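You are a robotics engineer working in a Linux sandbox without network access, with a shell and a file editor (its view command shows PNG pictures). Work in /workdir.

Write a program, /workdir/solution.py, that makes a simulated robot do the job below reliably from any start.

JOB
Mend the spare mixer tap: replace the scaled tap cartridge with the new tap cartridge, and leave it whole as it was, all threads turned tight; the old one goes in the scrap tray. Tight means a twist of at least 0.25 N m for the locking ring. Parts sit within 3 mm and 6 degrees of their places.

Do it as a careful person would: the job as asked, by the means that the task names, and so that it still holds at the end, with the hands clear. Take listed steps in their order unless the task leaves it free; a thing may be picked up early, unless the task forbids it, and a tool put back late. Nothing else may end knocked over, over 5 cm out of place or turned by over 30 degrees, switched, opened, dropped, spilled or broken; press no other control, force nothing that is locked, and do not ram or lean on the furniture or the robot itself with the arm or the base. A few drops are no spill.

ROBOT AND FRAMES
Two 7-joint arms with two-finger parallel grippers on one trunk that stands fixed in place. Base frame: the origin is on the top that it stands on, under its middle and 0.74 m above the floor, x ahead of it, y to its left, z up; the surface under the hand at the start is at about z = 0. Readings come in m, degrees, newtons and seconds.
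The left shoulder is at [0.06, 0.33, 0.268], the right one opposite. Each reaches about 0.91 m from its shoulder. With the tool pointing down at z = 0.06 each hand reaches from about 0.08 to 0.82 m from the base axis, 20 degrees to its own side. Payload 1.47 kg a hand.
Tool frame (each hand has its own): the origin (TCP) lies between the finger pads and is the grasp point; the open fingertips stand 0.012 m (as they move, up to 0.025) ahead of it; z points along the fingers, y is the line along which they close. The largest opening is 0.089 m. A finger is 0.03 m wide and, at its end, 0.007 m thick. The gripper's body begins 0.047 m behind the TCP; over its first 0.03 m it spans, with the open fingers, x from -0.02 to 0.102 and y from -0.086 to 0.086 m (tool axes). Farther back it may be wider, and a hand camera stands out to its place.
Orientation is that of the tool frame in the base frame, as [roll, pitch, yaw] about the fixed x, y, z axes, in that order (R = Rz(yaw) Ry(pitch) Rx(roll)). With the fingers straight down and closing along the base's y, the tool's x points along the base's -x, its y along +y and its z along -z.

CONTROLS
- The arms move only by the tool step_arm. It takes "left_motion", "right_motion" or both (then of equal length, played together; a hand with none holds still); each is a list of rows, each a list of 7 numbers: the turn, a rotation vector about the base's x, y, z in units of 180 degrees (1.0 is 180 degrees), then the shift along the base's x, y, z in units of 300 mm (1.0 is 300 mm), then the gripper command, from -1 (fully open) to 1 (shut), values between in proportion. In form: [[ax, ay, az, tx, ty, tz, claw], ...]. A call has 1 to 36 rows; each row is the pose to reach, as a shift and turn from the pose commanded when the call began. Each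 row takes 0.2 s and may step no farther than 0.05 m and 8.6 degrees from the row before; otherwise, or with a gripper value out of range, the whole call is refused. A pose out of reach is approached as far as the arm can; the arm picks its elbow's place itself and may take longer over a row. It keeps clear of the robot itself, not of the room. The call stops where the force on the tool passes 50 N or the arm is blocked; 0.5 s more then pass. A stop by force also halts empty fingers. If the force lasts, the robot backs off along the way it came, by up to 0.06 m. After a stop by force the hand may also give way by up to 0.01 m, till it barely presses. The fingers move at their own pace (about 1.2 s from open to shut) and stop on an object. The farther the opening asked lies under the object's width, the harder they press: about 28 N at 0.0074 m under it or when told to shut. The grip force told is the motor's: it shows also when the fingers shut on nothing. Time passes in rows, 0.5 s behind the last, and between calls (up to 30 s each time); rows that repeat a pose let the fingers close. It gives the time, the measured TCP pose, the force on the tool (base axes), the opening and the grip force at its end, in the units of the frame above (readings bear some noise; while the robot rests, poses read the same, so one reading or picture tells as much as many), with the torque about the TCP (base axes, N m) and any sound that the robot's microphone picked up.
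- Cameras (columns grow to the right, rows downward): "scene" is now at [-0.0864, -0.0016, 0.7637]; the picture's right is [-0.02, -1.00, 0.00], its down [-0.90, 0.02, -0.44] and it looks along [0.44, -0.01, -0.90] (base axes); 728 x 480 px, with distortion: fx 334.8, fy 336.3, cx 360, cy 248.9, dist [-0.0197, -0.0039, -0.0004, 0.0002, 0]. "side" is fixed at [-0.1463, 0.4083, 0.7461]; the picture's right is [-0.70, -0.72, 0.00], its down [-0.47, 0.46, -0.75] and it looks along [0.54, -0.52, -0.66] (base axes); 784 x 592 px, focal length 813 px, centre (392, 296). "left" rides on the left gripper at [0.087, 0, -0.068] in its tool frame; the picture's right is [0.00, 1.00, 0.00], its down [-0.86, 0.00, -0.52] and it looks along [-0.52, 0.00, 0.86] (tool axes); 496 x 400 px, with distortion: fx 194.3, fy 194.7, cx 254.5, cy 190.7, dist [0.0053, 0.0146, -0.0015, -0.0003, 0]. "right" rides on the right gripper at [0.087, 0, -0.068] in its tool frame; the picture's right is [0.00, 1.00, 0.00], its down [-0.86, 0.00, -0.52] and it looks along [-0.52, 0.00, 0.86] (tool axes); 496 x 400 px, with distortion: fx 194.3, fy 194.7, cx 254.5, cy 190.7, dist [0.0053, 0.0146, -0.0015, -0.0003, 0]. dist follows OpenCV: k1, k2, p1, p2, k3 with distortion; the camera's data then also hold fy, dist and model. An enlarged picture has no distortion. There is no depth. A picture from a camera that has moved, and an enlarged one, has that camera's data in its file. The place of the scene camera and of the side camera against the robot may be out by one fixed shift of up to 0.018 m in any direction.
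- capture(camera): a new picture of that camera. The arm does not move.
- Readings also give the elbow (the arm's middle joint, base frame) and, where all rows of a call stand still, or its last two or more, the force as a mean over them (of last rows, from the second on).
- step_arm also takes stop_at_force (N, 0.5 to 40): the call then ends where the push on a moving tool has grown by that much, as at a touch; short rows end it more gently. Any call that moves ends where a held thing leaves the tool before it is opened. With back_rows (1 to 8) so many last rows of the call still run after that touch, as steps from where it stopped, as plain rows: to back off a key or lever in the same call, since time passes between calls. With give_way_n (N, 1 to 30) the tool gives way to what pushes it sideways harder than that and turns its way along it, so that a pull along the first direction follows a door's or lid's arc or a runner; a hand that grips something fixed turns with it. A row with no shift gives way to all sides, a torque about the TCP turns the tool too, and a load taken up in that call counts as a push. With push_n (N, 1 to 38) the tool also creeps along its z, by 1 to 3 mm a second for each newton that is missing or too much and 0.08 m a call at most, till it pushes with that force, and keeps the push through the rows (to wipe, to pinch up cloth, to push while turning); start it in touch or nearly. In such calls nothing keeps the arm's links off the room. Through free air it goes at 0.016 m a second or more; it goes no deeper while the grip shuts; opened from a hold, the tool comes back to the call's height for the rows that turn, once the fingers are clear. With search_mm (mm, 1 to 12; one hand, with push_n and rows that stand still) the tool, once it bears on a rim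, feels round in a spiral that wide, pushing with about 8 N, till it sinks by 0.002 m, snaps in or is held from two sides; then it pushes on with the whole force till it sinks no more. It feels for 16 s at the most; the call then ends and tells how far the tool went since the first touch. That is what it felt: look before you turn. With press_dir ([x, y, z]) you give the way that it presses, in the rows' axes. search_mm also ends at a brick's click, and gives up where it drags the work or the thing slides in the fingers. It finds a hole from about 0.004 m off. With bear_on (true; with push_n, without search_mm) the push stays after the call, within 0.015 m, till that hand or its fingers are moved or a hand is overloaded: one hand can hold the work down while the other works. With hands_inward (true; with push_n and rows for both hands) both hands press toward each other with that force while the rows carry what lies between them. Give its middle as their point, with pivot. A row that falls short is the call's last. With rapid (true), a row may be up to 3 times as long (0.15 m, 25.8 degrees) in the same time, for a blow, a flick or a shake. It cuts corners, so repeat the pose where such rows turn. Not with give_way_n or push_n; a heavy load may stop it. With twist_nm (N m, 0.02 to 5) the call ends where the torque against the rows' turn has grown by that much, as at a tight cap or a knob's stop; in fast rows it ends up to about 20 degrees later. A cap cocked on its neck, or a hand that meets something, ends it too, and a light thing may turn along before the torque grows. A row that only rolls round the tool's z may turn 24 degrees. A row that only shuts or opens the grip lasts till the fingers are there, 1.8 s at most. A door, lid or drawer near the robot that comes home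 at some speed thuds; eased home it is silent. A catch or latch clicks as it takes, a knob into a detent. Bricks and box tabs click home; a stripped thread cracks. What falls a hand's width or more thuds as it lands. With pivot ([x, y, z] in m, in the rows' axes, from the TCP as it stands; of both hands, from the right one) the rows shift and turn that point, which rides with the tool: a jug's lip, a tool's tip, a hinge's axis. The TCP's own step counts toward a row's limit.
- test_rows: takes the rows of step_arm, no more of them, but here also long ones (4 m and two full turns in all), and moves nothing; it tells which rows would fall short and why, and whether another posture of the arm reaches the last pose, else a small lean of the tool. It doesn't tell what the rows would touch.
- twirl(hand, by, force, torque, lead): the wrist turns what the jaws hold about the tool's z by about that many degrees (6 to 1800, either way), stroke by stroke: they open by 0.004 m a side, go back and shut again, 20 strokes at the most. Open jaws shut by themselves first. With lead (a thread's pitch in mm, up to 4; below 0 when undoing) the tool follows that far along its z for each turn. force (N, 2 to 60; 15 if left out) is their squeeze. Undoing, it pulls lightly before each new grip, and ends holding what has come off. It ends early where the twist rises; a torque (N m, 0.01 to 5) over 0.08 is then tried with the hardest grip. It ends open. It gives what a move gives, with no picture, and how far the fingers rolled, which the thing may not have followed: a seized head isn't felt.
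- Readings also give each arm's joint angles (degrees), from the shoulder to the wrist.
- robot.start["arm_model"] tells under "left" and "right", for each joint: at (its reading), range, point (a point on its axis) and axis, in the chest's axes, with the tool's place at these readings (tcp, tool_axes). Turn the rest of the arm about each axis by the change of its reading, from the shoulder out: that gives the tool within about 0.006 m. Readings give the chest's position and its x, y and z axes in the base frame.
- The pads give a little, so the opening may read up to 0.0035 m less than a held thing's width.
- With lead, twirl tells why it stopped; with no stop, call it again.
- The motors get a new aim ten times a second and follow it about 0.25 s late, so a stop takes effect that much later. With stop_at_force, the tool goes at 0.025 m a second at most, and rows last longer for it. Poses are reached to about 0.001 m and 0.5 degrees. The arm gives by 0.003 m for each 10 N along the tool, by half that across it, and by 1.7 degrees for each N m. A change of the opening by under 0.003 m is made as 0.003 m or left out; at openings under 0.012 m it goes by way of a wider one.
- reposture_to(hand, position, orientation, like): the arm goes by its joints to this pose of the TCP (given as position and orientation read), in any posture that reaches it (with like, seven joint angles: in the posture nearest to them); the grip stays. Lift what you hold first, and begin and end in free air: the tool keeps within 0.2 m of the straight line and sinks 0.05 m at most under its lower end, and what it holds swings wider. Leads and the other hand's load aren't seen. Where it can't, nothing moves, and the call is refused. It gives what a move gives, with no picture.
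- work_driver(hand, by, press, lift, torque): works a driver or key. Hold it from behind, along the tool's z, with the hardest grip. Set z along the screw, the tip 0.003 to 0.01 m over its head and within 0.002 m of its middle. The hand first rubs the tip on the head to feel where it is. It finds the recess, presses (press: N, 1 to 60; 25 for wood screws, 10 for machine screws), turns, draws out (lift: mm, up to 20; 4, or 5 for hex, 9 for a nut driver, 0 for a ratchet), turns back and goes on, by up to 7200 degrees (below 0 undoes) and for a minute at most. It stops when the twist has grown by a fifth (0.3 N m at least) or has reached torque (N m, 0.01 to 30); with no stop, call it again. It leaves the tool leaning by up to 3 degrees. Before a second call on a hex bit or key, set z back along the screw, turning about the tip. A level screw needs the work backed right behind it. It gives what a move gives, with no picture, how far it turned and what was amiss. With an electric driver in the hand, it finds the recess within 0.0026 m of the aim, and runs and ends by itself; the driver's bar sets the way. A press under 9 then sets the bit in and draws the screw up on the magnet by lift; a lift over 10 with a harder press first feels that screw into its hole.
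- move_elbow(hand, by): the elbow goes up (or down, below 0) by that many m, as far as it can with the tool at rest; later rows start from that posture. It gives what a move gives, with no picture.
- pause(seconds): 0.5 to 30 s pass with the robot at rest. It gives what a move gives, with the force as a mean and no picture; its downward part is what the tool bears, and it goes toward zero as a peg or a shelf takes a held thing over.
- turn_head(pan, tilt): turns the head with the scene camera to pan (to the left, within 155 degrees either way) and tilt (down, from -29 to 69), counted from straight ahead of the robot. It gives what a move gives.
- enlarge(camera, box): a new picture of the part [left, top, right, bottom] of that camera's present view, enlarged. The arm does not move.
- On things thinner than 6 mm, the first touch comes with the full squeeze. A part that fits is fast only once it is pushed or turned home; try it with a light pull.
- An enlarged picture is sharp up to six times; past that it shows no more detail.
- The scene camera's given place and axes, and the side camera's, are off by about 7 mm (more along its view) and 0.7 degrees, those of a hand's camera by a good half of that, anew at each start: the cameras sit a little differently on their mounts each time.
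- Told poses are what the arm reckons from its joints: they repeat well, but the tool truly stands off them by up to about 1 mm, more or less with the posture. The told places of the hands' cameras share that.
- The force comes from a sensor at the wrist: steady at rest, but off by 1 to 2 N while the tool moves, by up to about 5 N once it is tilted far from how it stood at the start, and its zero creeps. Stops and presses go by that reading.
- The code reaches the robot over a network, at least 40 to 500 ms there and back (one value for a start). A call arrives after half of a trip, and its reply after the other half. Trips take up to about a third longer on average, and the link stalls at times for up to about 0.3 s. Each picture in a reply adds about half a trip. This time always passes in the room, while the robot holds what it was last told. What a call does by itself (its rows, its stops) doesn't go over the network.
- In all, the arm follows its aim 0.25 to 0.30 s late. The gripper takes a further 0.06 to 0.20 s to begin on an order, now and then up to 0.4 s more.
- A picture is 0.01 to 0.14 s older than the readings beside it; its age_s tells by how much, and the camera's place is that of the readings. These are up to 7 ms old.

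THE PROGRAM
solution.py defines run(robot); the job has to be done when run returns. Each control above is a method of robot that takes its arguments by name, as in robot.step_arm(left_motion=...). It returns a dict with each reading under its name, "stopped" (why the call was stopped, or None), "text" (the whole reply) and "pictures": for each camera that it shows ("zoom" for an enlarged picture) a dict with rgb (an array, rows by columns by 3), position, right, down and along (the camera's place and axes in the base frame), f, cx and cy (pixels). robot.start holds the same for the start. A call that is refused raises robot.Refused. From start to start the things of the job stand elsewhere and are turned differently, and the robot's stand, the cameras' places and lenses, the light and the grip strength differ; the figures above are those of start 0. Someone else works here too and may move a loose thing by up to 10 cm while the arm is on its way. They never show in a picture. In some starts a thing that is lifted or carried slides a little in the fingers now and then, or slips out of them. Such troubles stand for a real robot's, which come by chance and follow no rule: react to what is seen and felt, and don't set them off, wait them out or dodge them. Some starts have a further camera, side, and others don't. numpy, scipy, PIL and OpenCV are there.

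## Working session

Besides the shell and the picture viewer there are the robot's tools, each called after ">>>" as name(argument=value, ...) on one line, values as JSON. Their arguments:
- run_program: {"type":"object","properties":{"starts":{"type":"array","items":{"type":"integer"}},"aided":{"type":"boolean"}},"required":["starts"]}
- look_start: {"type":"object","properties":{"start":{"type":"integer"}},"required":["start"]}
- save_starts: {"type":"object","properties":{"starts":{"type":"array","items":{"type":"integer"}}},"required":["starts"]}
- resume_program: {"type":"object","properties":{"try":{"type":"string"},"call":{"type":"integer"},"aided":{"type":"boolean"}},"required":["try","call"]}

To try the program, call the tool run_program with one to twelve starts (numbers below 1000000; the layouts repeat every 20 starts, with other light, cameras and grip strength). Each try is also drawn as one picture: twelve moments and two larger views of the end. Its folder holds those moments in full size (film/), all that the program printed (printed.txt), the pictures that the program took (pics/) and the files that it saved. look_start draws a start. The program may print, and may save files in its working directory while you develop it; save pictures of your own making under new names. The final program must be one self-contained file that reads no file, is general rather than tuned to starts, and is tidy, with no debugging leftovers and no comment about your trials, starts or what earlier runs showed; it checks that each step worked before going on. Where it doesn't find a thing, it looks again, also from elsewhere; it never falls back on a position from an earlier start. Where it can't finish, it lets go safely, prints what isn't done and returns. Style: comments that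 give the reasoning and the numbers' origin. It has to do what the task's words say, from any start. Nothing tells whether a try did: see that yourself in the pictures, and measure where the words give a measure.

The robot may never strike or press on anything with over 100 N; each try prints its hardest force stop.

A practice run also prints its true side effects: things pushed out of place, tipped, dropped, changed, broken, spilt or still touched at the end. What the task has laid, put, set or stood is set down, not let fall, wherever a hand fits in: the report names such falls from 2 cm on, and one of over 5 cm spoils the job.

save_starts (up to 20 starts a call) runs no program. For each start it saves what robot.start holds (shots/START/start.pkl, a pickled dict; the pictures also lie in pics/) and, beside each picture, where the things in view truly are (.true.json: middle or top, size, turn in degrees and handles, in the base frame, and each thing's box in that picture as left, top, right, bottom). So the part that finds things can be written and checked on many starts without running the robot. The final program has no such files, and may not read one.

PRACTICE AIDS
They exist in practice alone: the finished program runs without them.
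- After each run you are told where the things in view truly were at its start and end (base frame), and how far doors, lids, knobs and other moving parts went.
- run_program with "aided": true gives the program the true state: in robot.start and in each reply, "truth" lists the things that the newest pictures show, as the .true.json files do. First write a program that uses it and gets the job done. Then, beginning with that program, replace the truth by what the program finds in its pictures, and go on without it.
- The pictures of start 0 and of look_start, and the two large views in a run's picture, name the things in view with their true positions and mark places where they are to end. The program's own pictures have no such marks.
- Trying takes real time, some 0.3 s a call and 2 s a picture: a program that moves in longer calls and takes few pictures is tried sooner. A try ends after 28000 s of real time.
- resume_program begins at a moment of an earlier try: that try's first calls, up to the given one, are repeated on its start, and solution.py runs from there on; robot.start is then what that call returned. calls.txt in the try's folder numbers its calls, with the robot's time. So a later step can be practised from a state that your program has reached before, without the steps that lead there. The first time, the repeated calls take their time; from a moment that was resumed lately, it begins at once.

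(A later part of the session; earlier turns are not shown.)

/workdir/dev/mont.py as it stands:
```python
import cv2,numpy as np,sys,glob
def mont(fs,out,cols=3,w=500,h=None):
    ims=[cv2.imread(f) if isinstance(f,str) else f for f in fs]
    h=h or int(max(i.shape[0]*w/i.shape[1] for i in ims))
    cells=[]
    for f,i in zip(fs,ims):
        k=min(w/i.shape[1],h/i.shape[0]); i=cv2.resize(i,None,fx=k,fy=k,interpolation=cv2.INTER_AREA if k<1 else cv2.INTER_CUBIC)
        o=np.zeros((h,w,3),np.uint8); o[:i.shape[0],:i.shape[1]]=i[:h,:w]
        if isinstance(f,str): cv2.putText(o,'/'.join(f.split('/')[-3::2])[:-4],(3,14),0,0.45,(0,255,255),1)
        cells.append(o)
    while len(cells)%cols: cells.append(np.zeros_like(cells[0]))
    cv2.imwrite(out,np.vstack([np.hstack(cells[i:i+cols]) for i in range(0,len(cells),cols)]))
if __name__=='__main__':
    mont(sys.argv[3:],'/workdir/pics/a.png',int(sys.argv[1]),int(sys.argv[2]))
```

```bash
cd /workdir/dev/v3; cat harness.py drops.py ed.py replay.py brief.py rep.sh; ls /workdir /workdir/dev /workdir/dev/v3; ls /workdir/runs 2>/dev/null | tail -30
```

```text
# ======================= development harness (not part of the final program) =======================
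import pickle as _pk, time as _tm, traceback as _tb
_LOG=open('log.txt','w'); _J=[]; _N=[0,0]; _TRUTH={}
def _log(*a): print(*a,file=_LOG,flush=True)
def _fmt(v):
    if isinstance(v,(Part,Arm)): return v.name
    if isinstance(v,Match): return f'<{_fmt(v.pose)} s={v.score:.2f}>'
    if isinstance(v,Grip): return f'<{_fmt(v.pose)} w={v.width*1000:.0f} use={v.use} c={v.cost:.2f}>'
    if isinstance(v,Pose): return f'({v.pos[0]*1000:.1f},{v.pos[1]*1000:.1f},{v.pos[2]*1000:.1f}|{v.yaw:.1f},{v.tilt:.1f})'
    if isinstance(v,(float,np.floating)): return f'{v:.4g}'
    if isinstance(v,np.ndarray): return str(np.round(v,3).tolist()) if v.size<4 else f'[{len(v)}]'
    if isinstance(v,(list,tuple)): return '['+','.join(_fmt(x) for x in v)+']' if len(v)<4 else f'[{len(v)}]'
    if isinstance(v,(str,int,bool,type(None),np.bool_)): return str(v)
    return type(v).__name__
_D=[0]
def _state():
    s=_J[0].scene; nm={POSTS:'POSTS',LEAFLET:'LEAFLET',PARTS_TRAY:'PARTS_TRAY',SCRAP_TRAY:'SCRAP_TRAY'}; pn={HANDLE:'HANDLE',DOME:'DOME',RING:'RING',OLD:'OLD',NEW:'NEW',None:None}
    T=lambda p:None if p is None else (p.rot,p.pos)
    return dict(tap=T(s.tap),fitted=[pn[p] for p in s.fitted],loose={pn[p]:T(q) for p,q in s.loose.items()},around={nm[p]:T(q) for p,q in s.around.items()},
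        arms=[dict(pose=T(a.pose),gap=a.gap,asked=a.asked_gap,held=pn[a.held],in_hand=T(a.in_hand),grip=a.grip and (T(a.grip.pose),*a.grip[1:]),q=a.read('joint angles')) for a in s.arms],
        way_out=[T(p) for p in _J[0].way_out],fix=T(_J[0].scout.eyes.fix))
def _wrap(cls,name,after=None):
    f=getattr(cls,name)
    def g(self,*a,**k):
        _log('  '*_D[0]+f'{_N[0]} {self.name[0]+"." if isinstance(self,Arm) else ""}{name}({",".join(_fmt(x) for x in a)})'); _D[0]+=1
        if name in('regroup','pick_up','nudge','hand_over','set_down'): _pk.dump(dict(_state(),bench=_J[0].bench),open(f'state{_N[0]:04d}.pkl','wb'))
        try: r=f(self,*a,**k)
        except Exception as e:
            if not getattr(e,'_seen',0): e._seen=1; _log('  '*_D[0]+f'!! {_N[0]} {type(e).__name__}: {e} | at {_fmt(_J[0].left.pose)} gap {_J[0].left.gap}')
            raise
        finally: _D[0]-=1
        t=(_fmt(r) if r is not None else '')+(' '+after(self,*a) if after else '')
        if t: _log('  '*_D[0]+'  -> '+t)
        return r
    setattr(cls,name,g)
for _n in 'look_round hold_tap let_tap_go grip_on_tap pick_up nudge set_down pull unscrew take_off scrap bring push start_thread screw tighten press put_on check_seated regroup wind_up hand_over fetch'.split(): _wrap(Job,_n)
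for _n in 'choose let_go get_clear close_on'.split(): _wrap(Arm,_n)
for _n in 'calibrate measure_on_tap measure_loose measure_in_hand seek examine examine_tap'.split(): _wrap(Scout,_n)
for _n in ('find_tap','measure_tap','measure_spout'): _wrap(Scout,_n,lambda s,*a:_fmt(s.scene.tap))
_wrap(Scout,'measure_tray',lambda s,*a:_fmt(s.scene.around[SCRAP_TRAY]))
_wrap(Scout,'find_part',lambda s,p,*a:f'FOUND {p.name} '+('fitted' if p in s.scene.fitted else _fmt(s.scene.loose[p])))
_wrap(Eyes,'calibrate',lambda s,*a:_fmt(s.fix.pos*1000))
_call=Rig.call
def _c(self,control,**k):
    r=_call(self,control,**k); _N[0]+=1
    ex=[l[:150] for l in r['text'].split('\n') if not l.startswith(('left_','right_','time_s','chest','head','left joints','right joints')) and 'of its own' not in l and 'stops so far' not in l and l!='taken' and 'every row' not in l]
    for t in r.get('truth') or []:
        if 'centre' in t: _TRUTH[t['name']]=t
    if control in('step_arm','pause') and _J:
        h=_J[0].right if 'right_motion' in k else _J[0].left
        _log('  '*_D[0]+f'. {_N[0]} {h.name[0]} {_fmt(h.pose)} F={np.round(h.force,1).tolist()} T={h.twist:.2f} g={h.gap} t={r["time_s"]} q={[round(x) for x in h.read("joint angles")]}')
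    if ex: _log('  '*_D[0]+f'# {_N[0]} {control} {ex}')
    return r
Rig.call=_c
_view=Eyes.view
def _v(self,name,picture,rgb,screens):
    v=_view(self,name,picture,rgb,screens); v.k=_N[0]; v.im=np.ascontiguousarray(rgb[:,:,::-1])
    cv2.imwrite(f'raw{v.k:04d}.png',v.im)
    _pk.dump(dict(name=name,f=v.f,centre=v.centre,camera=(v.camera.rot,v.camera.pos),tool=(self.hand.pose.rot,self.hand.pose.pos),gap=self.hand.gap,truth=dict(_TRUTH),state=_state()),open(f'raw{v.k:04d}.pkl','wb'))
    return v
Eyes.view=_v
def _draw(v,shape,m,tag):
    _log('  '*_D[0]+f'~ v{v.k:04d} {tag}')
    if m.pose is not None:
        P,_,_=shape.outline(m.pose.inverse()(v.camera.pos)); ok=v.shows(m.pose(P),[(shape,m.pose)]); v.im=v.im.copy()
        for q in v.pixels(m.pose(P[ok])): cv2.circle(v.im,(int(q[0]*16),int(q[1]*16)),12,(0,255,0),-1,cv2.LINE_AA,4)
    cv2.imwrite(f'v{v.k:04d}.jpg',v.im)
_search,_refine=View.search,View.refine; _IN=[0]
def _s(self,shape,*a,**k):
    _IN[0]+=1; t=_tm.process_time(); r=_search(self,shape,*a,**k); _IN[0]-=1
    sec=[m.score for m in r[1:] if length(m.pose.pos-r[0].pose.pos)>0.004]+[0]
    _draw(self,shape,r[0],f'search {_fmt(r[0])} 2nd {sec[0]:.2f} {_tm.process_time()-t:.1f}s'); return r
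def _r(self,shape,*a,**k):
    r=_refine(self,shape,*a,**k)
    if not _IN[0]: _draw(self,shape,r,f'refine {_fmt(r)}')
    return r
View.search,View.refine=_s,_r
_init=Job.__init__
def _i(self,robot): _init(self,robot); _J.append(self)
Job.__init__=_i
_run=run
def run(robot):
    try: _run(robot)
    except Exception: _log(_tb.format_exc()); print(_tb.format_exc()[-700:])
    _log('END calls',_N[0],'cpu',_tm.process_time())

# ---- practice only: let each part fall once on purpose, to exercise the recovery
_RNG=[None]; _TODO=[]; _rise=Arm.rise
def _drop(self,height=TRAVEL):
    if self.held in _TODO and self.name=='left' and self.pose.pos[2]<height-0.03:
        part=self.held; _TODO.remove(part); r=_RNG[0]
        up=r.uniform(0.03,0.15); side=r.normal(0,0.004,2)
        self.go(Pose(turn(heading(r.uniform(0,360)),abs(r.normal(0,12))*(up>0.05))@self.pose.rot,self.pose.pos+UP*up+at(side,0)*(up>0.05)),step=0.015)
        _log(f'DROP {part.name} from {up:.3f}')
        self.move(gap=min(self.grip.width+0.03,OPEN)); self.move(gap=0)
        self.check_hold()
    _rise(self,height)
Arm.rise=_drop
def _run(robot):
    job=Job(robot); _RNG[0]=np.random.default_rng(int(abs(job.left.pose.pos[0]*1e5+job.right.pose.pos[1]*1e7+robot.start['pictures']['scene']['rgb'].sum())))
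    job.look_round(); job.insist(job.scout.calibrate)
    def recover(part):
        if part in job.scene.fitted: job.detach(part)
        job.fetch(part); job.set_aside(job.left)
    for part in (NEW,HANDLE,DOME,RING,OLD):
        _TODO.append(part)
        try: job.insist(job.scrap if part is OLD else recover,part); _log('RESULT ok',part.name); print('ok',part.name)
        except (Failed,robot.Refused) as e:
            _log('RESULT FAIL',part.name,e); print('FAIL',part.name,e); job.wind_up()
            if part in job.scene.fitted or job.scene.lies_on_tap(part) or job.left.held: break
    job.wind_up()
import glob
def sub(f,a,b,n=1):
    f='/workdir/dev/v3/harness.py' if f=='h' else glob.glob(f'/workdir/dev/v3/p{f}_*.py')[0]
    s=open(f).read(); assert s.count(a)>=1,(f,a); assert n!=1 or s.count(a)==1,(f,a,s.count(a)); open(f,'w').write(s.replace(a,b))
# replay.py run [run...] [-m methods] [-k first last]: redo the measurements of a run on its saved views
import re,sys
exec(open('/workdir/dev/v3/mock.py').read().split("if __name__")[0])
G=globals(); NAMES={p.name:p for p in (HANDLE,DOME,RING,OLD,NEW)}
TN={HANDLE:'tap handle',DOME:'dome cover',RING:'locking ring',OLD:'scaled tap cartridge',NEW:'new tap cartridge'}
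def restore(st,bench=None):
    rb=Fake(); _J.clear(); job=rb.job=Job(rb); sc=job.scene
    sc.tap=P(st['tap']); sc.fitted=[G[n] for n in st['fitted']]; sc.loose={G[n]:P(t) for n,t in st['loose'].items()}; sc.around={G[n]:P(t) for n,t in st['around'].items()}
    job.bench=st.get('bench'); job.way_out=[P(p) for p in st['way_out']]; job.scout.eyes.fix=P(st['fix'])
    for a,d in zip(sc.arms,st['arms']):
        rb.r[a.name+'_orientation']=Rotation.from_matrix(d['pose'][0]).as_euler('xyz',degrees=True).tolist(); rb.r[a.name+'_position']=list(d['pose'][1]); rb.r[a.name+'_finger_gap']=d['gap']; rb.r[a.name+'_joint angles']=d['q']
        a.asked_gap=d['asked']; a.held=G.get(d['held']); a.in_hand=P(d['in_hand']); a.grip=d['grip'] and Grip(P(d['grip'][0]),*d['grip'][1:])
    job.rig.readings=rb.r
    return job
def saved(run,k,screens):
    d=pickle.load(open(f'/workdir/runs/{run}/raw{k:04d}.pkl','rb')); im=cv2.imread(f'/workdir/runs/{run}/raw{k:04d}.png')
    v=View(d['name'],im[:,:,::-1],d['f'],d['centre'],Pose(*d['camera']),list(screens)); v.k=k; v.im=im; v.d=d; return v
_best=[None]; _dr=_draw
def _draw(v,shape,m,tag): _best[0]=m; _dr(v,shape,m,tag)
if __name__=='__main__':
    a=sys.argv[1:]; M='measure_tap measure_on_tap measure_loose measure_in_hand examine examine_tap measure_spout'.split(); K=(0,9999)
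    if '-k' in a: i=a.index('-k'); K=(int(a[i+1]),int(a[i+2])); a=a[:i]+a[i+3:]
    if '-m' in a: i=a.index('-m'); M=a[i+1].split(','); a=a[:i]+a[i+2:]
    for run in a:
        L=open(f'/workdir/runs/{run}/log.txt').read().split('\n')
        for i,l in enumerate(L):
            m=re.match(r'( *)(\d+) (\w+)\((.*)\)$',l)
            if not m or m[3] not in M or not K[0]<=int(m[2])<=K[1]: continue
            if m[3]=='measure_tap' and re.search('measure_on_tap|examine_tap',L[i-1]): continue
            sub=[]
            for x in L[i+1:]:
                if not x.startswith(m[1]+' '): break
                sub.append(x)
            vs=[x for x in sub if '~ v' in x]
            if not vs: continue
            k=int(re.search(r'~ v(\d+)',vs[0])[1]); old=re.findall(r'<(.*?)>',vs[-1])[0]
            d=pickle.load(open(f'/workdir/runs/{run}/raw{k:04d}.pkl','rb')); job=restore(d['state']); s=job.scout
            for n in list(vars(s)):
                if n.startswith('measure'): delattr(s,n)
            s.zoom=lambda point,size,*but: saved(run,k,s.screens(*but)); job.left.hover=lambda *a: True
            part=NAMES.get(m[4].split(',')[0]); args=[part] if part else []
            if m[3]=='examine': args.append(np.array(eval(m[4].split(',',1)[1])))
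            t=time.time(); part=part or (job.left.held if m[3]=='measure_in_hand' else None)
            try: r=getattr(s,m[3])(*args)
            except Mishap as e: r=None
            if isinstance(r,tuple) and not isinstance(r,Match): r=r[0]
            sc=r.score if isinstance(r,Match) else _best[0].score
            pose=r.pose if isinstance(r,Match) else r if isinstance(r,Pose) else None if part else job.scene.tap
            tr=d['truth'].get(TN.get(part)); err=''
            if tr and pose:
                c=np.array([33.5,0,15.5])*MM if part is HANDLE else UP*part.height/2
                err=f"err {np.round((pose(c)-tr['centre'])*1000,1).tolist()} tilt {pose.tilt-tr.get('tilt',0):.1f}"
            print(run[-7:],k,m[3],part.name if part else '',f'| old {old} | new {_fmt(pose)} s={sc:.2f} | {err} {time.time()-t:.1f}s',flush=True)
import sys,re,glob,pickle,numpy as np
TN={'scaled cartridge':'scaled tap cartridge','new cartridge':'new tap cartridge'}
for run in sys.argv[1:]:
  for d in sorted(glob.glob(f'/workdir/runs/{run}' if '_' in run else f'/workdir/runs/{run}_*'),key=lambda s:int(s.split('start')[-1])):
    out=[]; k=0; last=None; skip=False
    for l in open(d+'/log.txt'):
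        l=l.strip(); m=re.match(r'~ v(\d+)',l)
        if m: k=int(m[1])
        t=None
        if l.startswith('DROP'): t='\n  D '+l.split()[1]
        elif 'FOUND' in l:
            n=re.search(r'FOUND (\w+ \w+) (.*)',l); tr=pickle.load(open(f'{d}/raw{k:04d}.pkl','rb'))['truth'].get(TN.get(n[1],n[1]))
            v=[float(x) for x in re.findall(r'-?[\d.]+',n[2])]
            t=f'{k}:F('+(f'{v[0]:.0f},{v[1]:.0f},{v[2]:.0f}/{v[4]:.0f}' if v else 'fit')+(')=T(%d,%d,%d/%d)'%(*np.array(tr['centre'])*1000,tr.get('tilt',0)) if tr else ')')
        elif l.startswith('!!') and 'left the fingers' not in l: t=re.sub(r'!! (\d+) \w+: (.*?) \|.*',r'\1:\2',l).replace('the ','')[:42]
        elif re.match(r'\d+ (nudge|hand_over)',l): t=l.split()[1][:5]
        elif l.startswith('RESULT'): t=l.split()[1]
        if t:
            key=re.sub(r'^\d+:','',t)[:9]
            if sum(key in o for o in out[-6:])<1 or t[0] in '\noF': out.append(t)
    print(d.split('/')[-1],' ; '.join(out))
#!/bin/bash
# rep.sh NNN : short report on a batch
cd /workdir/runs
for d in $1_*; do echo "=== $d $(tail -1 $d/log.txt)"; grep -E '!!|leant|out of reach|thud|crack|left the tool|blocked|Traceback|Error|fall short' $d/log.txt | sed 's/^ *//' | cut -c1-${2:-190} | head -${3:-12}; done
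/workdir:
dev
pics
runs
shots
solution.py
start0

/workdir/dev:
data.py
holdgeo.py
kin.py
lib0.py
mont.py
ov.py
prof.py
v1
v2
v3

/workdir/dev/v3:
brief.py
build.sh
clean.py
drops.py
ed.py
harness.py
mock.py
o.py
p1_base.py
p2_shapes.py
p3_vision.py
p4_robot.py
p5_scene.py
p6_scout.py
p7_job.py
rep.sh
replay.py
t.py
022_start7
022_start8
022_start9
023_start20
023_start21
023_start26
023_start27
023_start28
023_start32
023_start33
023_start35
023_start36
023_start37
023_start38
023_start39
024_start0
025_start0
025_start3
026_start0
026_start1
026_start10
026_start11
026_start14
026_start2
026_start4
026_start5
026_start6
026_start7
026_start8
026_start9
```

View /workdir/start0/pics/000_scene.png

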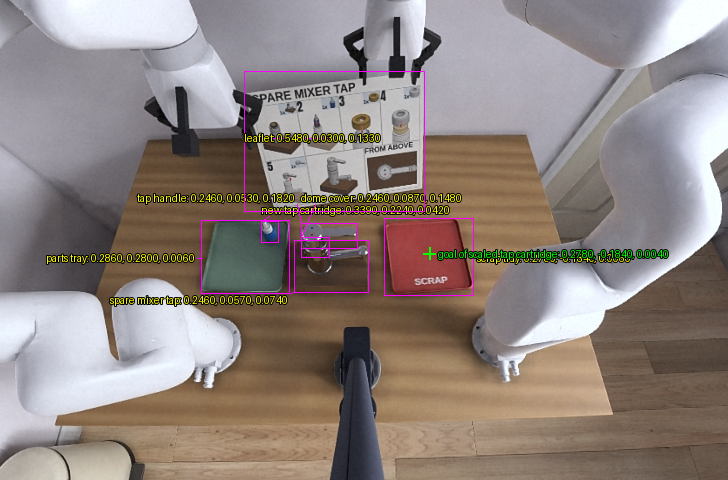

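```bash
cd /workdir/dev/v3; cat mock.py; ls /workdir/shots; ls /workdir/shots/0 /workdir/shots/0/*; cat /workdir/shots/0/pics/*scene*.true.json | head -c 2500; python3 brief.py 026 | cut -c1-420
```

```text
import os; os.environ['OMP_NUM_THREADS']='1'
import pickle,glob,sys,time
exec(open('/workdir/dev/v3/clean.py').read())
os.makedirs('/tmp/mock',exist_ok=True); os.chdir('/tmp/mock')
exec(open('/workdir/dev/v3/harness.py').read())
class Fake:
    class Refused(Exception): pass
    def __init__(s):
        s.start=pickle.load(open(sorted(glob.glob('/workdir/shots/*/start.pkl'))[0],'rb')); s.r=dict(s.start,text='',stopped=None); s.job=None
    def step_arm(s,**k):
        r=s.r=dict(s.r,stopped=None)
        for h in ('left','right'):
            if h+'_motion' in k:
                row=np.array(k[h+'_motion'][-1]); arm=getattr(s.job,h)
                R=turn(row[:3],180)@Rotation.from_euler('xyz',r[h+'_orientation'],degrees=True).as_matrix()
                sh=row[3:6]*0.3
                if k.get('stop_at_force')==3: sh=sh*20/32; r['stopped']='touch'
                r[h+'_orientation']=Rotation.from_matrix(R).as_euler('xyz',degrees=True).tolist(); r[h+'_position']=(r[h+'_position']+sh).tolist()
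                g=(1-row[6])/2*OPEN; r[h+'_finger_gap']=round(g,4) if g>0 else (0.0228 if h=='right' and s.job.way_out else arm.grip.width)
                q=list(r[h+'_joint angles']); q[6]=arm.side*arm.roll(Pose(R,np.array(r[h+'_position']))); r[h+'_joint angles']=q
        return r
    def test_rows(s,**k): return dict(text='every row is in reach')
    def pause(s,**k): return s.r
def P(t): return None if t is None else Pose(*t)
def make(state=None):
    rb=Fake(); _J.clear(); job=rb.job=Job(rb); sc=job.scene
    job.scout.measure_in_hand=lambda: job.left.held_pose
    job.scout.measure_loose=lambda p: sc.loose[p]
    job.scout.measure_spout=job.scout.measure_tap=lambda: None
    job.scout.measure_tray=lambda t: None
    job.scout.measure_on_tap=lambda p: sc.tap.shifted(UP*p.seat)
    if state:
        G=globals(); sc.tap=P(state['tap']); sc.fitted=[G[n] for n in state['fitted']]; sc.loose={G[n]:P(t) for n,t in state['loose'].items()}; sc.around={G[n]:P(t) for n,t in state['around'].items()}; job.bench=state['bench']
    return job
if __name__=='__main__':
    cases=[(HANDLE,Pose(turn(heading(-173+90),155.8)@turn(UP,0),np.array([.4167,.0739,.0615]))),(DOME,Pose(turn(AHEAD,180),np.array([.543,.349,.028]))),(NEW,Pose(turn(heading(65+90),90),np.array([.3475,.240,.0215]))),
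       (RING,RING.shape.resting(turn(AHEAD,90)).shifted(np.array([.25,.17,0]))),(HANDLE,HANDLE.shape.resting(turn(AHEAD,90)).shifted(np.array([.22,.15,0]))),(RING,Pose(turn(AHEAD,14),np.array([.3295,.085,.150]))),(RING,upright(np.array([.22,.15,0])))]
    cases[0]=(HANDLE,Pose(turn(UP,-10)@turn(LEFT,24.2)@turn(AHEAD,180),np.array([.4167,.0739,.0615])))
    for part,pose in cases:
        job=make(); sc=job.scene; sc.tap=upright(np.array([.3295,.085,0]),-85); sc.fitted=[OLD]
        sc.around.update({PARTS_TRAY:upright(np.array([.357,.3,0]),8.5),SCRAP_TRAY:upright(np.array([.35,-.22,0]),79),LEAFLET:upright(np.array([.51,0,0]),-95)})
        pl=grid(np.array([.3,.15,0]),.3,.01); job.bench=(pl,np.full(len(pl),0.2)); job.clear_view()
        sc.loose={part:pose}; t=time.time(); _log('=====',part.name)
        try: job.fetch(part); job.bring(part); job.wind_up()
        except (Mishap,Failed) as e: print('ERR',e)
        print(part.name,f'{time.time()-t:.1f}s')
0
1
10
11
12
13
14
15
16
17
18
19
2
3
4
5
6
7
8
9
/workdir/shots/0/start.pkl

/workdir/shots/0:
pics
start.pkl

/workdir/shots/0/pics:
000_left.json
000_left.png
000_left.true.json
000_right.json
000_right.png
000_right.true.json
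000_scene.json
000_scene.png
000_scene.true.json
000_side.json
000_side.png
000_side.true.json
{"time_s": 0.0, "things": [{"name": "spare mixer tap", "centre": [0.246, 0.057, 0.074], "size": [0.18, 0.12, 0.148], "yaw": -90.0, "tilt": 0, "foot_top_z": [0.0, 0.148], "box": [294, 240, 368, 292]}, {"name": "new tap cartridge", "centre": [0.339, 0.224, 0.042], "size": [0.035, 0.035, 0.076], "yaw": -92.0, "tilt": 0, "foot_top_z": [0.004, 0.08], "box": [261, 221, 278, 242]}, {"name": "dome cover", "centre": [0.246, 0.087, 0.148], "size": [0.055, 0.055, 0.028], "yaw": -90.0, "tilt": 0, "foot_top_z": [0.134, 0.162], "box": [301, 237, 329, 257]}, {"name": "tap handle", "centre": [0.246, 0.053, 0.182], "size": [0.111, 0.044, 0.031], "yaw": -90.0, "tilt": 0, "foot_top_z": [0.166, 0.197], "box": [301, 223, 357, 248]}, {"name": "scrap tray", "top": [0.278, -0.184, 0.004], "size": [0.194, 0.194], "yaw": -87.0}, {"name": "leaflet", "centre": [0.548, 0.03, 0.133], "size": [0.42, 0.193, 0.265], "yaw": -81.0, "tilt": 0, "foot_top_z": [0.0, 0.265], "box": [244, 71, 424, 211]}, {"name": "parts tray", "centre": [0.286, 0.28, 0.006], "size": [0.2, 0.2, 0.012], "yaw": -92.0, "tilt": 0, "foot_top_z": [0.0, 0.012], "box": [201, 220, 289, 293]}, {"name": "scrap tray", "centre": [0.278, -0.184, 0.006], "size": [0.2, 0.2, 0.012], "yaw": -87.0, "tilt": 0, "foot_top_z": [0.0, 0.012], "box": [384, 218, 473, 295]}]}026_start0 
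  D new ; 61:F(336,211,4/0)=T(334,211,42/0) ; ok ; 
  D tap ; 166:left hand met something on its way ; 186:F(654,490,25/74)=T(172,149,17/90) ; 190:tap handle is not where it was ; 198:left arm fell short ; FAIL ; 
  D dome ; 279:F(fit)=T(246,86,149/0) ; ok ; 
  D locking ; ok ; 
  D scaled ; 476:F(356,101,0/0)=T(355,99,38/0) ; ok
026_start1 
  D new ; 61:F(398,291,4/0)=T(399,293,42/0) ; ok ; 
  D tap ; 139:F(167,79,32/180)=T(141,60,16/180) ; hand_ ; ok ; 
  D dome ; 290:tap is not where it was ; FAIL ; FAIL ; 1056:scaled cartridge was not found ; FAIL
026_start2 
  D new ; 61:F(425,226,4/0)=T(426,225,42/0) ; ok ; 
  D tap ; 161:F(344,65,27/158)=T(334,36,17/90) ; nudge ; 175:tap handle lay where no hand could gri ; 210:F(334,68,24/92)=T(333,29,17/90) ; 309:F(334,67,24/90)=T(333,29,17/90) ; 344:F(336,70,25/90)=T(333,29,17/90) ; hand_ ; ok ; 
  D dome ; 447:F(267,82,141/10)=T(270,79,155/9) ; 460:dome cover lay where no hand could gri ; 479:F(266,81,141/9)=T(268,79,154/9) ; 507:right arm fell short ; FAIL
026_start4 
  D new ; 63:F(325,210,4/0)=T(325,211,42/0) ; ok ; 
  D tap ; 165:F(92,-68,33/178)=T(77,-95,16/180) ; hand_ ; 193:there is no room to set tap handle dow ; FAIL ; 252:F(fit)=T(312,21,148/0) ; 
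  D dome ; 309:tap is not where it was ; FAIL ; 659:tap was not found ; FAIL ; 819:scaled cartridge was not found ; FAIL
026_start5 
  D new ; 63:F(383,226,4/0)=T(384,226,42/0) ; ok ; 
  D tap ; 138:F(368,23,0/0)=T(356,-8,16/0) ; nudge ; 147:tap handle lay where no hand could gri ; ok ; 
  D dome ; 252:F(262,72,146/17)=T(263,76,159/17) ; 269:dome cover lay where no hand could gri ; 287:F(262,71,146/16)=T(263,76,159/16) ; 319:F(263,71,146/16)=T(263,75,159/16) ; FAIL
026_start6 
  D new ; 60:F(383,263,22/90)=T(374,225,24/87) ; hand_ ; ok ; 
  D tap ; 185:F(445,196,54/68)=T(236,-125,22/87) ; 190:tap handle is not where it was ; FAIL ; 
  D dome ; 388:tap is not where it was ; FAIL ; FAIL ; 951:scaled cartridge was not found ; FAIL
026_start7 
  D new ; 62:F(266,175,22/90)=T(246,143,21/90) ; ok ; 
  D tap ; 160:F(415,13,35/172)=T(425,49,23/172) ; hand_ ; ok ; 
  D dome ; 268:F(300,-31,147/17)=T(300,-27,161/17) ; 282:dome cover lay where no hand could gri ; 332:F(300,-32,148/17)=T(300,-27,161/17) ; 472:tap is not where it was ; FAIL
026_start8 
  D new ; 60:F(359,265,21/90)=T(327,286,21/90) ; hand_ ; 141:F(390,40,0/0)=T(389,40,38/0) ; ok ; 
  D tap ; 249:F(105,-174,36/173)=T(104,-207,16/180) ; 262:tap handle is not where it was ; 325:fingers missed tap handle ; 336:F(106,-174,34/179)=T(104,-207,16/180) ; hand_ ; FAIL ; 
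  D dome ; 450:F(fit)=T(256,83,149/0) ; ok ; 
  D locking ; 546:tap is not where it was ; FAIL ; 623:scaled cartridge is not on tap ; 677:F(391,39,0/0)=T(256,83,150/1) ; nudge ; 790:F(390,40,0/0)=T(256,83,150/1) ; 918:F(393,40,0/0)=T(256,83,150/1) ; 1161:F(391,40,0/0)=T(256,83,150/1) ; FAIL
026_start9 
  D new ; 60:F(344,262,22/90)=T(306,272,21/90) ; hand_ ; 115:F(138,5,18/90)=T(101,-4,17/90) ; 132:F(162,-35,18/90)=T(125,-44,17/90) ; ok ; 
  D tap ; 243:F(450,170,0/0)=T(456,204,16/0) ; 255:tap handle does not sit in fingers as  ; FAIL ; 308:left hand met something on its way ; 
  D dome ; 361:F(297,70,141/10)=T(299,71,155/10) ; 375:dome cover lay where no hand could gri ; 424:F(296,69,140/9)=T(298,69,154/9) ; 457:F(295,68,140/8)=T(297,68,154/8) ; 489:F(294,67,140/8)=T(296,68,154/7) ; 521:F(293,66,140/6)=T(294,67,154/6) ; 553:F(fit)=T(293,66,149/0) ; ok ; 
  D locking ; ok ; 
  D scaled ; 788:F(410,97,18/90)=T(380,123,17/90) ; hand_ ; ok
026_start10 
  D new ; 60:F(419,105,18/90)=T(418,66,17/90) ; nudge ; 69:new cartridge lay where no hand could g ; 132:F(419,106,17/90)=T(418,66,17/90) ; FAIL ; 189:tap is not where it was ; 206:F(fit)=T(351,-69,182/0) ; FAIL
026_start11 
  D new ; 59:F(408,221,17/90)=T(446,219,17/90) ; 79:F(380,227,30/109)=T(416,227,16/109) ; hand_ ; ok ; 156:right hand missed spout ; 167:F(fit)=T(165,52,182/0) ; 
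  D tap ; 258:left hand met something on its way ; 299:F(660,432,21/75)=T(-45,-60,17/90) ; 303:tap handle is not where it was ; FAIL ; 
  D dome ; 382:F(170,84,140/7)=T(172,83,154/7) ; 391:right hand cannot reach spout ; FAIL
026_start14 
  D new ; 61:F(409,149,37/112)=T(443,145,21/113) ; hand_ ; ok ; 
  D tap ; 190:F(216,-195,41/161)=T(214,-231,23/160) ; 213:fingers missed tap handle ; FAIL ; 
  D dome ; 437:F(313,12,148/18)=T(308,12,160/17) ; 450:dome cover lay where no hand could gri ; 498:F(312,12,148/18)=T(308,12,160/17) ; FAIL
```

```bash
cd /workdir/runs; for s in "1 270 300" "4 295 320" "6 370 400" "8 525 556"; do set -- $s; echo "== $1"; awk -v a=$2 -v b=$3 '{ if (match($0,/^ *(\. |!! |# )?[0-9]+ /)) { s=substr($0,RSTART,RLENGTH); gsub(/[^0-9]/,"",s); k=s+0 } if (k>=a && k<=b && $1!=".") print }' 026_start$1/log.txt | cut -c1-150 | head -40; done
```

```text
== 1
        272 let_tap_go()
        ~ v0275 search <(295.1,131.3,0.0|-109.4,0.0) s=0.20> 2nd 0.14 9.7s
        ~ v0275 search <(523.8,39.9,0.0|-90.5,0.0) s=0.25> 2nd 0.20 10.9s
        ~ v0275 search <(522.8,40.6,0.0|-89.8,0.0) s=0.19> 2nd 0.17 9.9s
        ~ v0276 refine <(522.7,39.0,0.0|-89.8,0.0) s=0.23>
        ~ v0277 refine <(294.1,139.6,0.0|-106.0,0.0) s=0.22>
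        ~ v0278 refine <(506.1,37.7,0.0|-94.8,0.0) s=0.21>
        278 let_tap_go()
        ~ v0280 search <(296.3,132.0,0.0|-109.6,0.0) s=0.20> 2nd 0.12 8.1s
        ~ v0280 search <(526.3,39.1,0.0|-91.9,0.0) s=0.22> 2nd 0.21 9.3s
        ~ v0280 search <(526.8,39.0,0.0|-92.1,0.0) s=0.18> 2nd 0.16 9.2s
        ~ v0281 refine <(529.0,37.3,0.0|-95.4,0.0) s=0.18>
        ~ v0282 refine <(295.9,131.4,0.0|-108.4,0.0) s=0.23>
        ~ v0283 refine <(296.1,131.3,0.0|-108.6,0.0) s=0.23>
        283 let_tap_go()
        ~ v0285 search <(294.4,131.9,0.0|-109.6,0.0) s=0.19> 2nd 0.14 7.8s
        ~ v0285 search <(521.7,38.6,0.0|-90.8,0.0) s=0.25> 2nd 0.22 10.0s
        ~ v0285 search <(286.3,140.7,0.0|-102.8,0.0) s=0.16> 2nd 0.15 10.0s
        ~ v0286 refine <(520.8,39.5,0.0|-89.5,0.0) s=0.25>
        -> (520.8,39.5,0.0|-89.5,0.0)
      ->  (520.8,39.5,0.0|-89.5,0.0)
    289 examine_tap(dome cover)
      289 measure_tap()
        ~ v0290 search <(531.3,34.1,0.0|-89.5,0.0) s=0.03> 2nd 0.02 0.5s
        !! 290 Mishap: the tap is not where it was | at (520.5,40.4,250.5|-142.3,179.6) gap 0.0724
290 regroup(dome cover)
  291 l.get_clear()
  291 let_tap_go()
  291 r.get_clear()
  291 find_part(dome cover,[0.521, 0.04, 0.251])
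    291 find_tap()
      291 seek(tap,[Shape,Shape,Shape],[9],[0.521, 0.04, 0.0],0.25,0.006)
        ~ v0295 search <(568.9,127.8,0.0|-97.9,0.0) s=0.10> 2nd 0.10 3.3s
        ~ v0295 search <(520.9,183.3,0.0|-96.8,0.0) s=0.19> 2nd 0.19 4.2s
        ~ v0295 search <(566.0,124.6,-0.0|-100.7,0.0) s=0.12> 2nd 0.12 5.0s
        ~ v0296 refine <(522.6,190.3,0.0|-97.9,0.0) s=0.24>
        ~ v0297 refine <(570.8,130.0,0.0|-93.6,0.0) s=0.16>
        ~ v0298 refine <(565.3,19.5,0.0|-90.1,0.0) s=0.16>
== 4
  296 r.get_clear()
  296 find_part(dome cover,[0.305, 0.012, 0.262])
    296 find_tap()
      296 seek(tap,[Shape,Shape,Shape],[9],[0.312, 0.02, 0.0],0.25,0.006)
        ~ v0304 search <(296.8,13.6,0.0|-87.7,0.0) s=0.15> 2nd 0.13 3.5s
        ~ v0304 search <(297.1,13.7,0.0|-72.9,0.0) s=0.31> 2nd 0.16 4.5s
        ~ v0304 search <(295.9,12.4,0.0|-87.4,0.0) s=0.21> 2nd 0.14 4.4s
        ~ v0305 refine <(297.2,13.9,-0.0|-73.4,0.0) s=0.31>
        -> (297.2,13.9,-0.0|-73.4,0.0)
      ->  (297.2,13.9,-0.0|-73.4,0.0)
    308 examine_tap(dome cover)
      308 measure_tap()
        ~ v0309 search <(304.2,15.3,-0.0|-73.4,0.0) s=0.11> 2nd 0.05 0.5s
        !! 309 Mishap: the tap is not where it was | at (296.9,13.1,251.5|-152.5,179.7) gap 0.0728
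309 regroup(dome cover)
  310 l.get_clear()
  310 let_tap_go()
  310 r.get_clear()
  310 find_part(dome cover,[0.297, 0.013, 0.251])
    310 find_tap()
      310 seek(tap,[Shape,Shape,Shape],[9],[0.297, 0.014, -0.0],0.25,0.006)
        ~ v0314 search <(310.4,11.1,0.0|-80.6,0.0) s=0.15> 2nd 0.12 3.5s
        ~ v0314 search <(297.9,13.8,0.0|-72.1,0.0) s=0.30> 2nd 0.24 4.6s
        ~ v0314 search <(295.3,12.4,0.0|-86.3,0.0) s=0.24> 2nd 0.21 4.5s
        ~ v0315 refine <(297.9,13.6,0.0|-71.0,0.0) s=0.26>
        -> (297.9,13.6,0.0|-71.0,0.0)
      ->  (297.9,13.6,0.0|-71.0,0.0)
    318 examine_tap(dome cover)
      318 measure_tap()
        ~ v0319 search <(303.9,15.6,0.0|-71.0,0.0) s=0.11> 2nd 0.00 0.5s
        !! 319 Mishap: the tap is not where it was | at (298.1,13.5,250.9|-153.2,179.8) gap 0.0728
319 regroup(dome cover)
  320 l.get_clear()
  320 let_tap_go()
  320 r.get_clear()
  320 find_part(dome cover,[0.298, 0.014, 0.251])
    320 find_tap()
      320 seek(tap,[Shape,Shape,Shape],[9],[0.298, 0.014, 0.0],0.25,0.006)
== 6
        ~ v0376 search <(408.4,122.2,0.0|-91.7,0.0) s=0.15> 2nd 0.13 4.2s
        ~ v0376 search <(422.5,125.2,0.0|-101.5,0.0) s=0.26> 2nd 0.18 5.2s
        ~ v0376 search <(424.0,122.3,0.0|-110.7,0.0) s=0.21> 2nd 0.17 5.1s
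        ~ v0377 refine <(422.7,124.6,0.0|-102.1,0.0) s=0.24>
        ~ v0378 refine <(424.4,122.2,0.0|-111.0,0.0) s=0.20>
        ~ v0379 refine <(422.7,124.4,0.0|-56.9,0.0) s=0.21>
        379 let_tap_go()
        ~ v0383 search <(416.5,122.9,0.0|-91.9,0.0) s=0.24> 2nd 0.09 9.4s
        ~ v0383 search <(417.4,123.7,0.0|-92.8,0.0) s=0.24> 2nd 0.21 8.4s
        ~ v0383 search <(413.7,123.0,-0.0|-90.3,0.0) s=0.22> 2nd 0.16 8.3s
        ~ v0384 refine <(414.6,121.3,0.0|-91.0,0.0) s=0.30>
        -> (414.6,121.3,0.0|-91.0,0.0)
      ->  (414.6,121.3,0.0|-91.0,0.0)
    387 examine_tap(dome cover)
      387 measure_tap()
        ~ v0388 search <(406.2,120.2,0.0|-91.0,0.0) s=0.20> 2nd 0.06 0.4s
        !! 388 Mishap: the tap is not where it was | at (414.1,121.2,249.5|-139.9,179.9) gap 0.0724
388 regroup(dome cover)
  389 l.get_clear()
  389 let_tap_go()
  389 r.get_clear()
  389 find_part(dome cover,[0.414, 0.121, 0.25])
    389 find_tap()
      389 seek(tap,[Shape,Shape,Shape],[9],[0.415, 0.121, 0.0],0.25,0.006)
        ~ v0393 search <(404.2,126.0,0.0|-88.7,0.0) s=0.16> 2nd 0.10 2.8s
        ~ v0393 search <(562.5,135.8,0.0|-98.0,0.0) s=0.21> 2nd 0.19 3.7s
        ~ v0393 search <(410.8,119.9,0.0|-93.3,0.0) s=0.15> 2nd 0.11 3.5s
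        ~ v0394 refine <(562.8,135.0,0.0|-98.2,0.0) s=0.21>
        ~ v0395 refine <(402.8,123.0,0.0|-87.6,0.0) s=0.18>
        ~ v0396 refine <(403.2,120.5,0.0|-87.9,0.0) s=0.19>
        ~ v0401 search <(405.8,122.3,0.0|-90.3,0.0) s=0.18> 2nd 0.11 2.9s
        ~ v0401 search <(423.4,115.7,0.0|-101.0,0.0) s=0.17> 2nd 0.15 3.8s
        ~ v0401 search <(405.9,122.4,0.0|-90.3,0.0) s=0.15> 2nd 0.14 3.4s
        ~ v0402 refine <(405.8,120.7,0.0|-90.9,0.0) s=0.18>
        ~ v0403 refine <(422.5,116.4,-0.0|-100.7,0.0) s=0.16>
        ~ v0404 refine <(406.0,121.7,0.0|-90.2,0.0) s=0.16>
== 8
# 525 step_arm ['heard: thud']
526 regroup(locking ring)
  527 l.get_clear()
    527 l.let_go()
  529 let_tap_go()
  536 r.get_clear()
  536 find_part(locking ring,[0.26, 0.078, 0.278])
    536 find_tap()
      536 seek(tap,[Shape,Shape,Shape],[9],[0.256, 0.083, 0.0],0.25,0.006)
        ~ v0541 search <(256.2,82.5,0.0|-76.5,0.0) s=0.20> 2nd 0.16 3.7s
        ~ v0541 search <(255.8,82.0,0.0|-76.1,0.0) s=0.25> 2nd 0.23 4.2s
        ~ v0541 search <(258.6,82.9,0.0|-78.2,0.0) s=0.28> 2nd 0.07 4.3s
        ~ v0542 refine <(259.0,83.2,0.0|-78.9,0.0) s=0.32>
        -> (259.0,83.2,0.0|-78.9,0.0)
      ->  (259.0,83.2,0.0|-78.9,0.0)
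    545 examine_tap(locking ring)
      545 measure_tap()
        ~ v0546 search <(256.7,83.0,0.0|-78.9,0.0) s=0.19> 2nd 0.12 0.6s
        !! 546 Mishap: the tap is not where it was | at (259.2,82.4,250.2|-151.0,179.9) gap 0.0654
546 regroup(locking ring)
  547 l.get_clear()
  547 let_tap_go()
  547 r.get_clear()
  547 find_part(locking ring,[0.259, 0.082, 0.25])
    547 find_tap()
      547 seek(tap,[Shape,Shape,Shape],[9],[0.259, 0.083, 0.0],0.25,0.006)
        ~ v0551 search <(256.0,82.3,0.0|-76.4,0.0) s=0.21> 2nd 0.08 3.4s
        ~ v0551 search <(256.0,81.7,0.0|-76.2,0.0) s=0.24> 2nd 0.17 4.0s
        ~ v0551 search <(259.3,82.8,-0.0|-79.1,0.0) s=0.31> 2nd 0.08 3.9s
        ~ v0552 refine <(256.7,82.8,-0.0|-77.6,0.0) s=0.32>
        -> (256.7,82.8,-0.0|-77.6,0.0)
      ->  (256.7,82.8,-0.0|-77.6,0.0)
    555 examine_tap(locking ring)
      555 measure_tap()
        ~ v0556 search <(256.7,83.0,-0.0|-77.6,0.0) s=0.18> 2nd 0.07 0.4s
        !! 556 Mishap: the tap is not where it was | at (257.1,82.0,249.5|-151.5,179.7) gap 0.0654
556 regroup(locking ring)
```

```bash
cd /workdir/runs; ls 026_start1/v02[5-7]*.jpg; python3 ../dev/mont.py 4 480 026_start4/v0304.jpg 026_start4/v0305.jpg 026_start4/v0309.jpg 026_start8/v0541.jpg 026_start8/v0542.jpg 026_start8/v0546.jpg 026_start6/v0376.jpg 026_start6/v0377.jpg 026_start6/v0388.jpg 026_start1/v0275.jpg 026_start1/v0277.jpg 026_start1/v0286.jpg
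```

```text
026_start1/v0254.jpg
026_start1/v0255.jpg
026_start1/v0256.jpg
026_start1/v0257.jpg
026_start1/v0262.jpg
026_start1/v0263.jpg
026_start1/v0264.jpg
026_start1/v0265.jpg
026_start1/v0269.jpg
026_start1/v0270.jpg
026_start1/v0271.jpg
026_start1/v0272.jpg
026_start1/v0275.jpg
026_start1/v0276.jpg
026_start1/v0277.jpg
026_start1/v0278.jpg
```

View /workdir/pics/a.png

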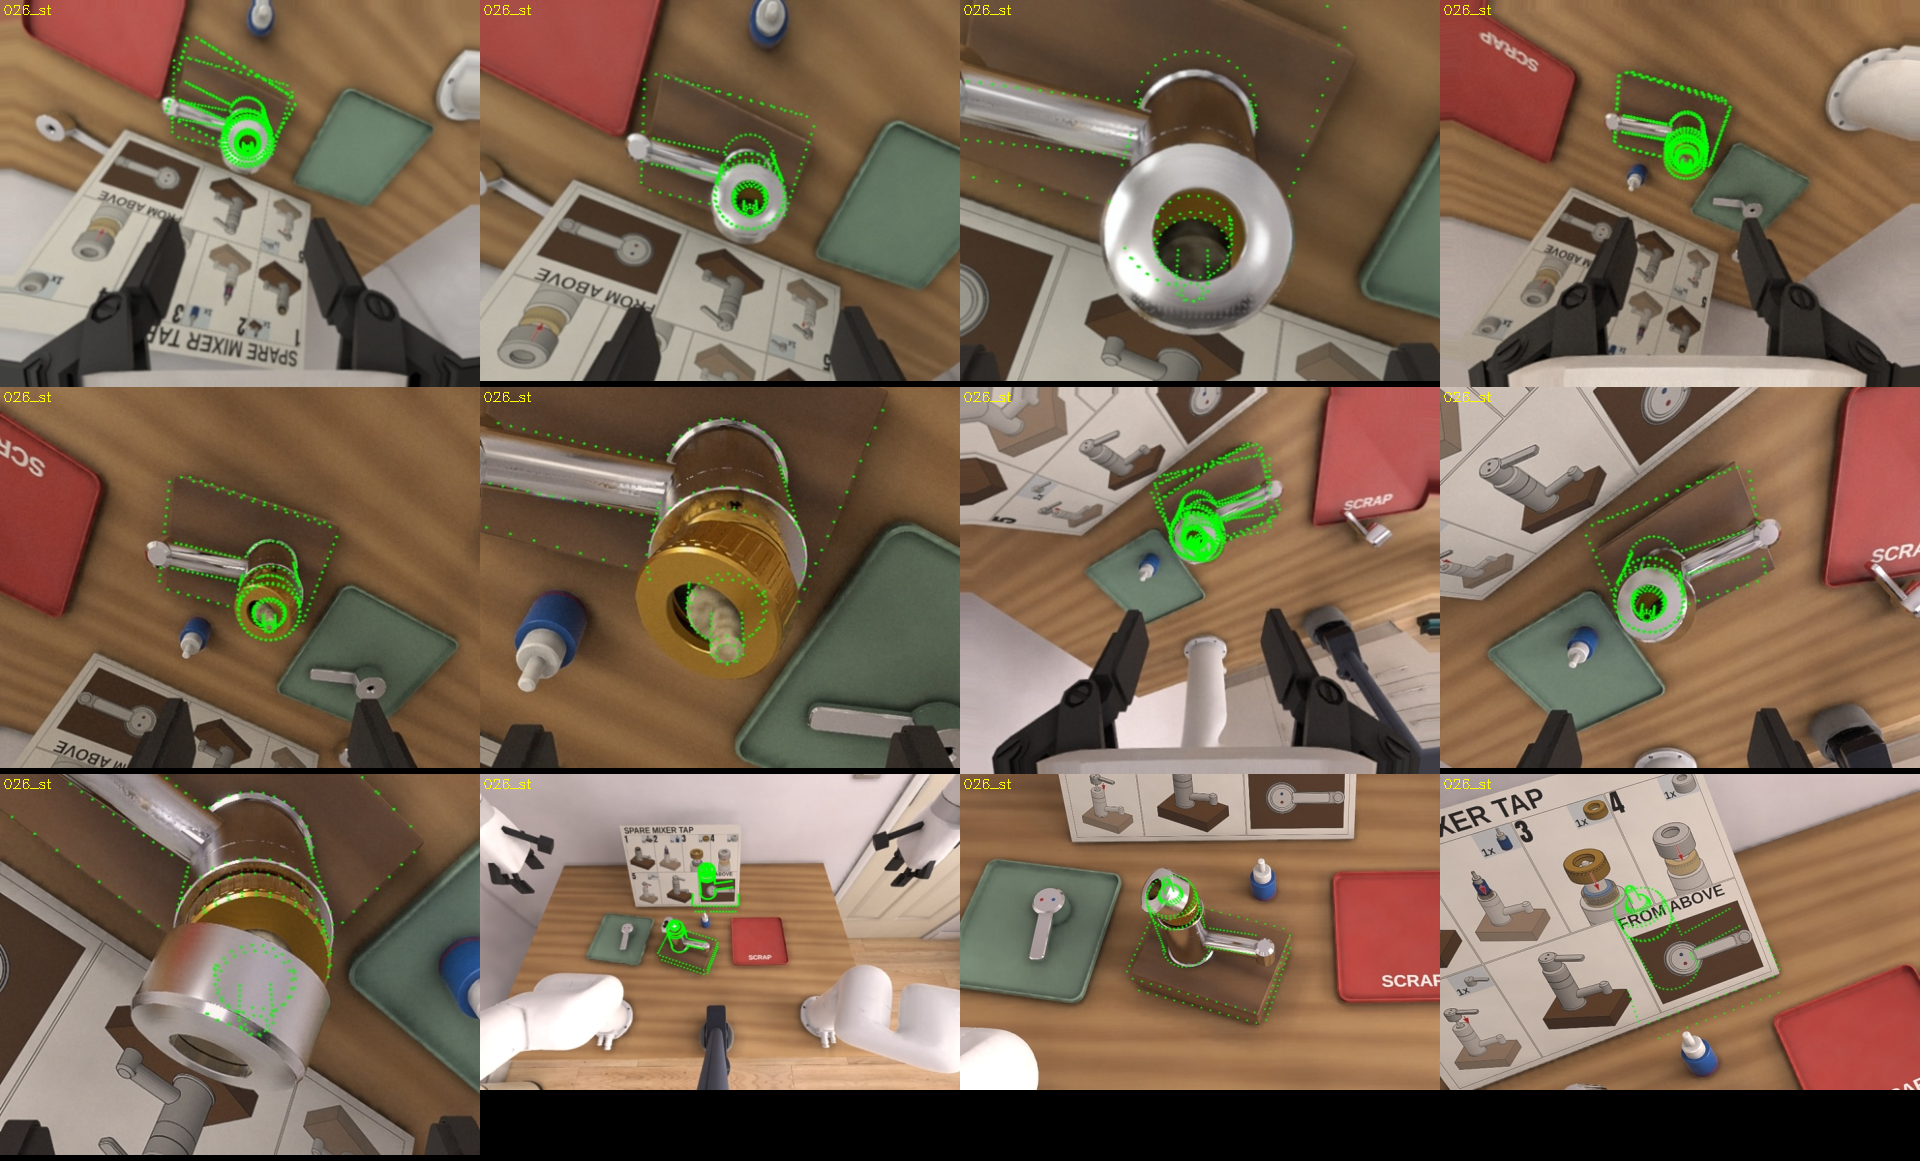

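```bash
cd /workdir/runs; ls -d */ | tr '\n' ' '; for d in 01[5-9]_* 02[0-3]_*; do [ -f $d/log.txt ] && { r=$(grep -nE 'left the fingers|slipped|thud' $d/log.txt | sed 's/^\([0-9]*\): */\1: /' | cut -c1-150 | head -4); [ -n "$r" ] && echo "== $d" && echo "$r"; }; done
```

```text
002_start1/ 003_start0/ 004_start0/ 005_start6/ 006_start0/ 006_start11/ 006_start7/ 007_start0/ 008_start2/ 009_start2/ 010_start2/ 011_start2/ 012_start2/ 013_start2/ 014_start2/ 015_start2/ 016_start2/ 017_start2/ 018_start0/ 018_start11/ 018_start7/ 019_start10/ 019_start11/ 019_start12/ 019_start13/ 019_start14/ 019_start15/ 019_start17/ 019_start3/ 020_start1/ 020_start10/ 020_start11/ 020_start12/ 020_start13/ 020_start14/ 020_start17/ 020_start3/ 020_start4/ 020_start5/ 020_start6/ 020_start8/ 021_start0/ 021_start1/ 022_start10/ 022_start11/ 022_start14/ 022_start17/ 022_start2/ 022_start3/ 022_start4/ 022_start5/ 022_start6/ 022_start7/ 022_start8/ 022_start9/ 023_start20/ 023_start21/ 023_start26/ 023_start27/ 023_start28/ 023_start32/ 023_start33/ 023_start35/ 023_start36/ 023_start37/ 023_start38/ 023_start39/ 024_start0/ 025_start0/ 025_start3/ 026_start0/ 026_start1/ 026_start10/ 026_start11/ 026_start14/ 026_start2/ 026_start4/ 026_start5/ 026_start6/ 026_start7/ 026_start8/ 026_start9/ == 023_start20
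338: !! Mishap: the new cartridge left the fingers | at (339.3,222.5,151.9|-14.7,0.2) gap 0.0
== 023_start26
347: !! Mishap: the locking ring left the fingers | at (407.0,118.4,243.5|88.5,0.3) gap 0.0
== 023_start36
112: !! Mishap: the tap handle left the fingers | at (329.3,84.7,249.5|95.1,0.3) gap 0.0
== 023_start38
513: # 348 step_arm ['heard: thud', 'stopped in row 12 (left hand): the held thing left the tool; the commanded pose is now the measured one']
514: !! Mishap: the dome cover left the fingers | at (509.5,278.8,200.4|-15.3,0.1) gap 0.0177
```

```bash
cd /workdir; python3 dev/mont.py 5 380 $(for i in $(seq 0 19); do echo shots/$i/pics/000_scene.png; done)
```

```text
(no output)
```

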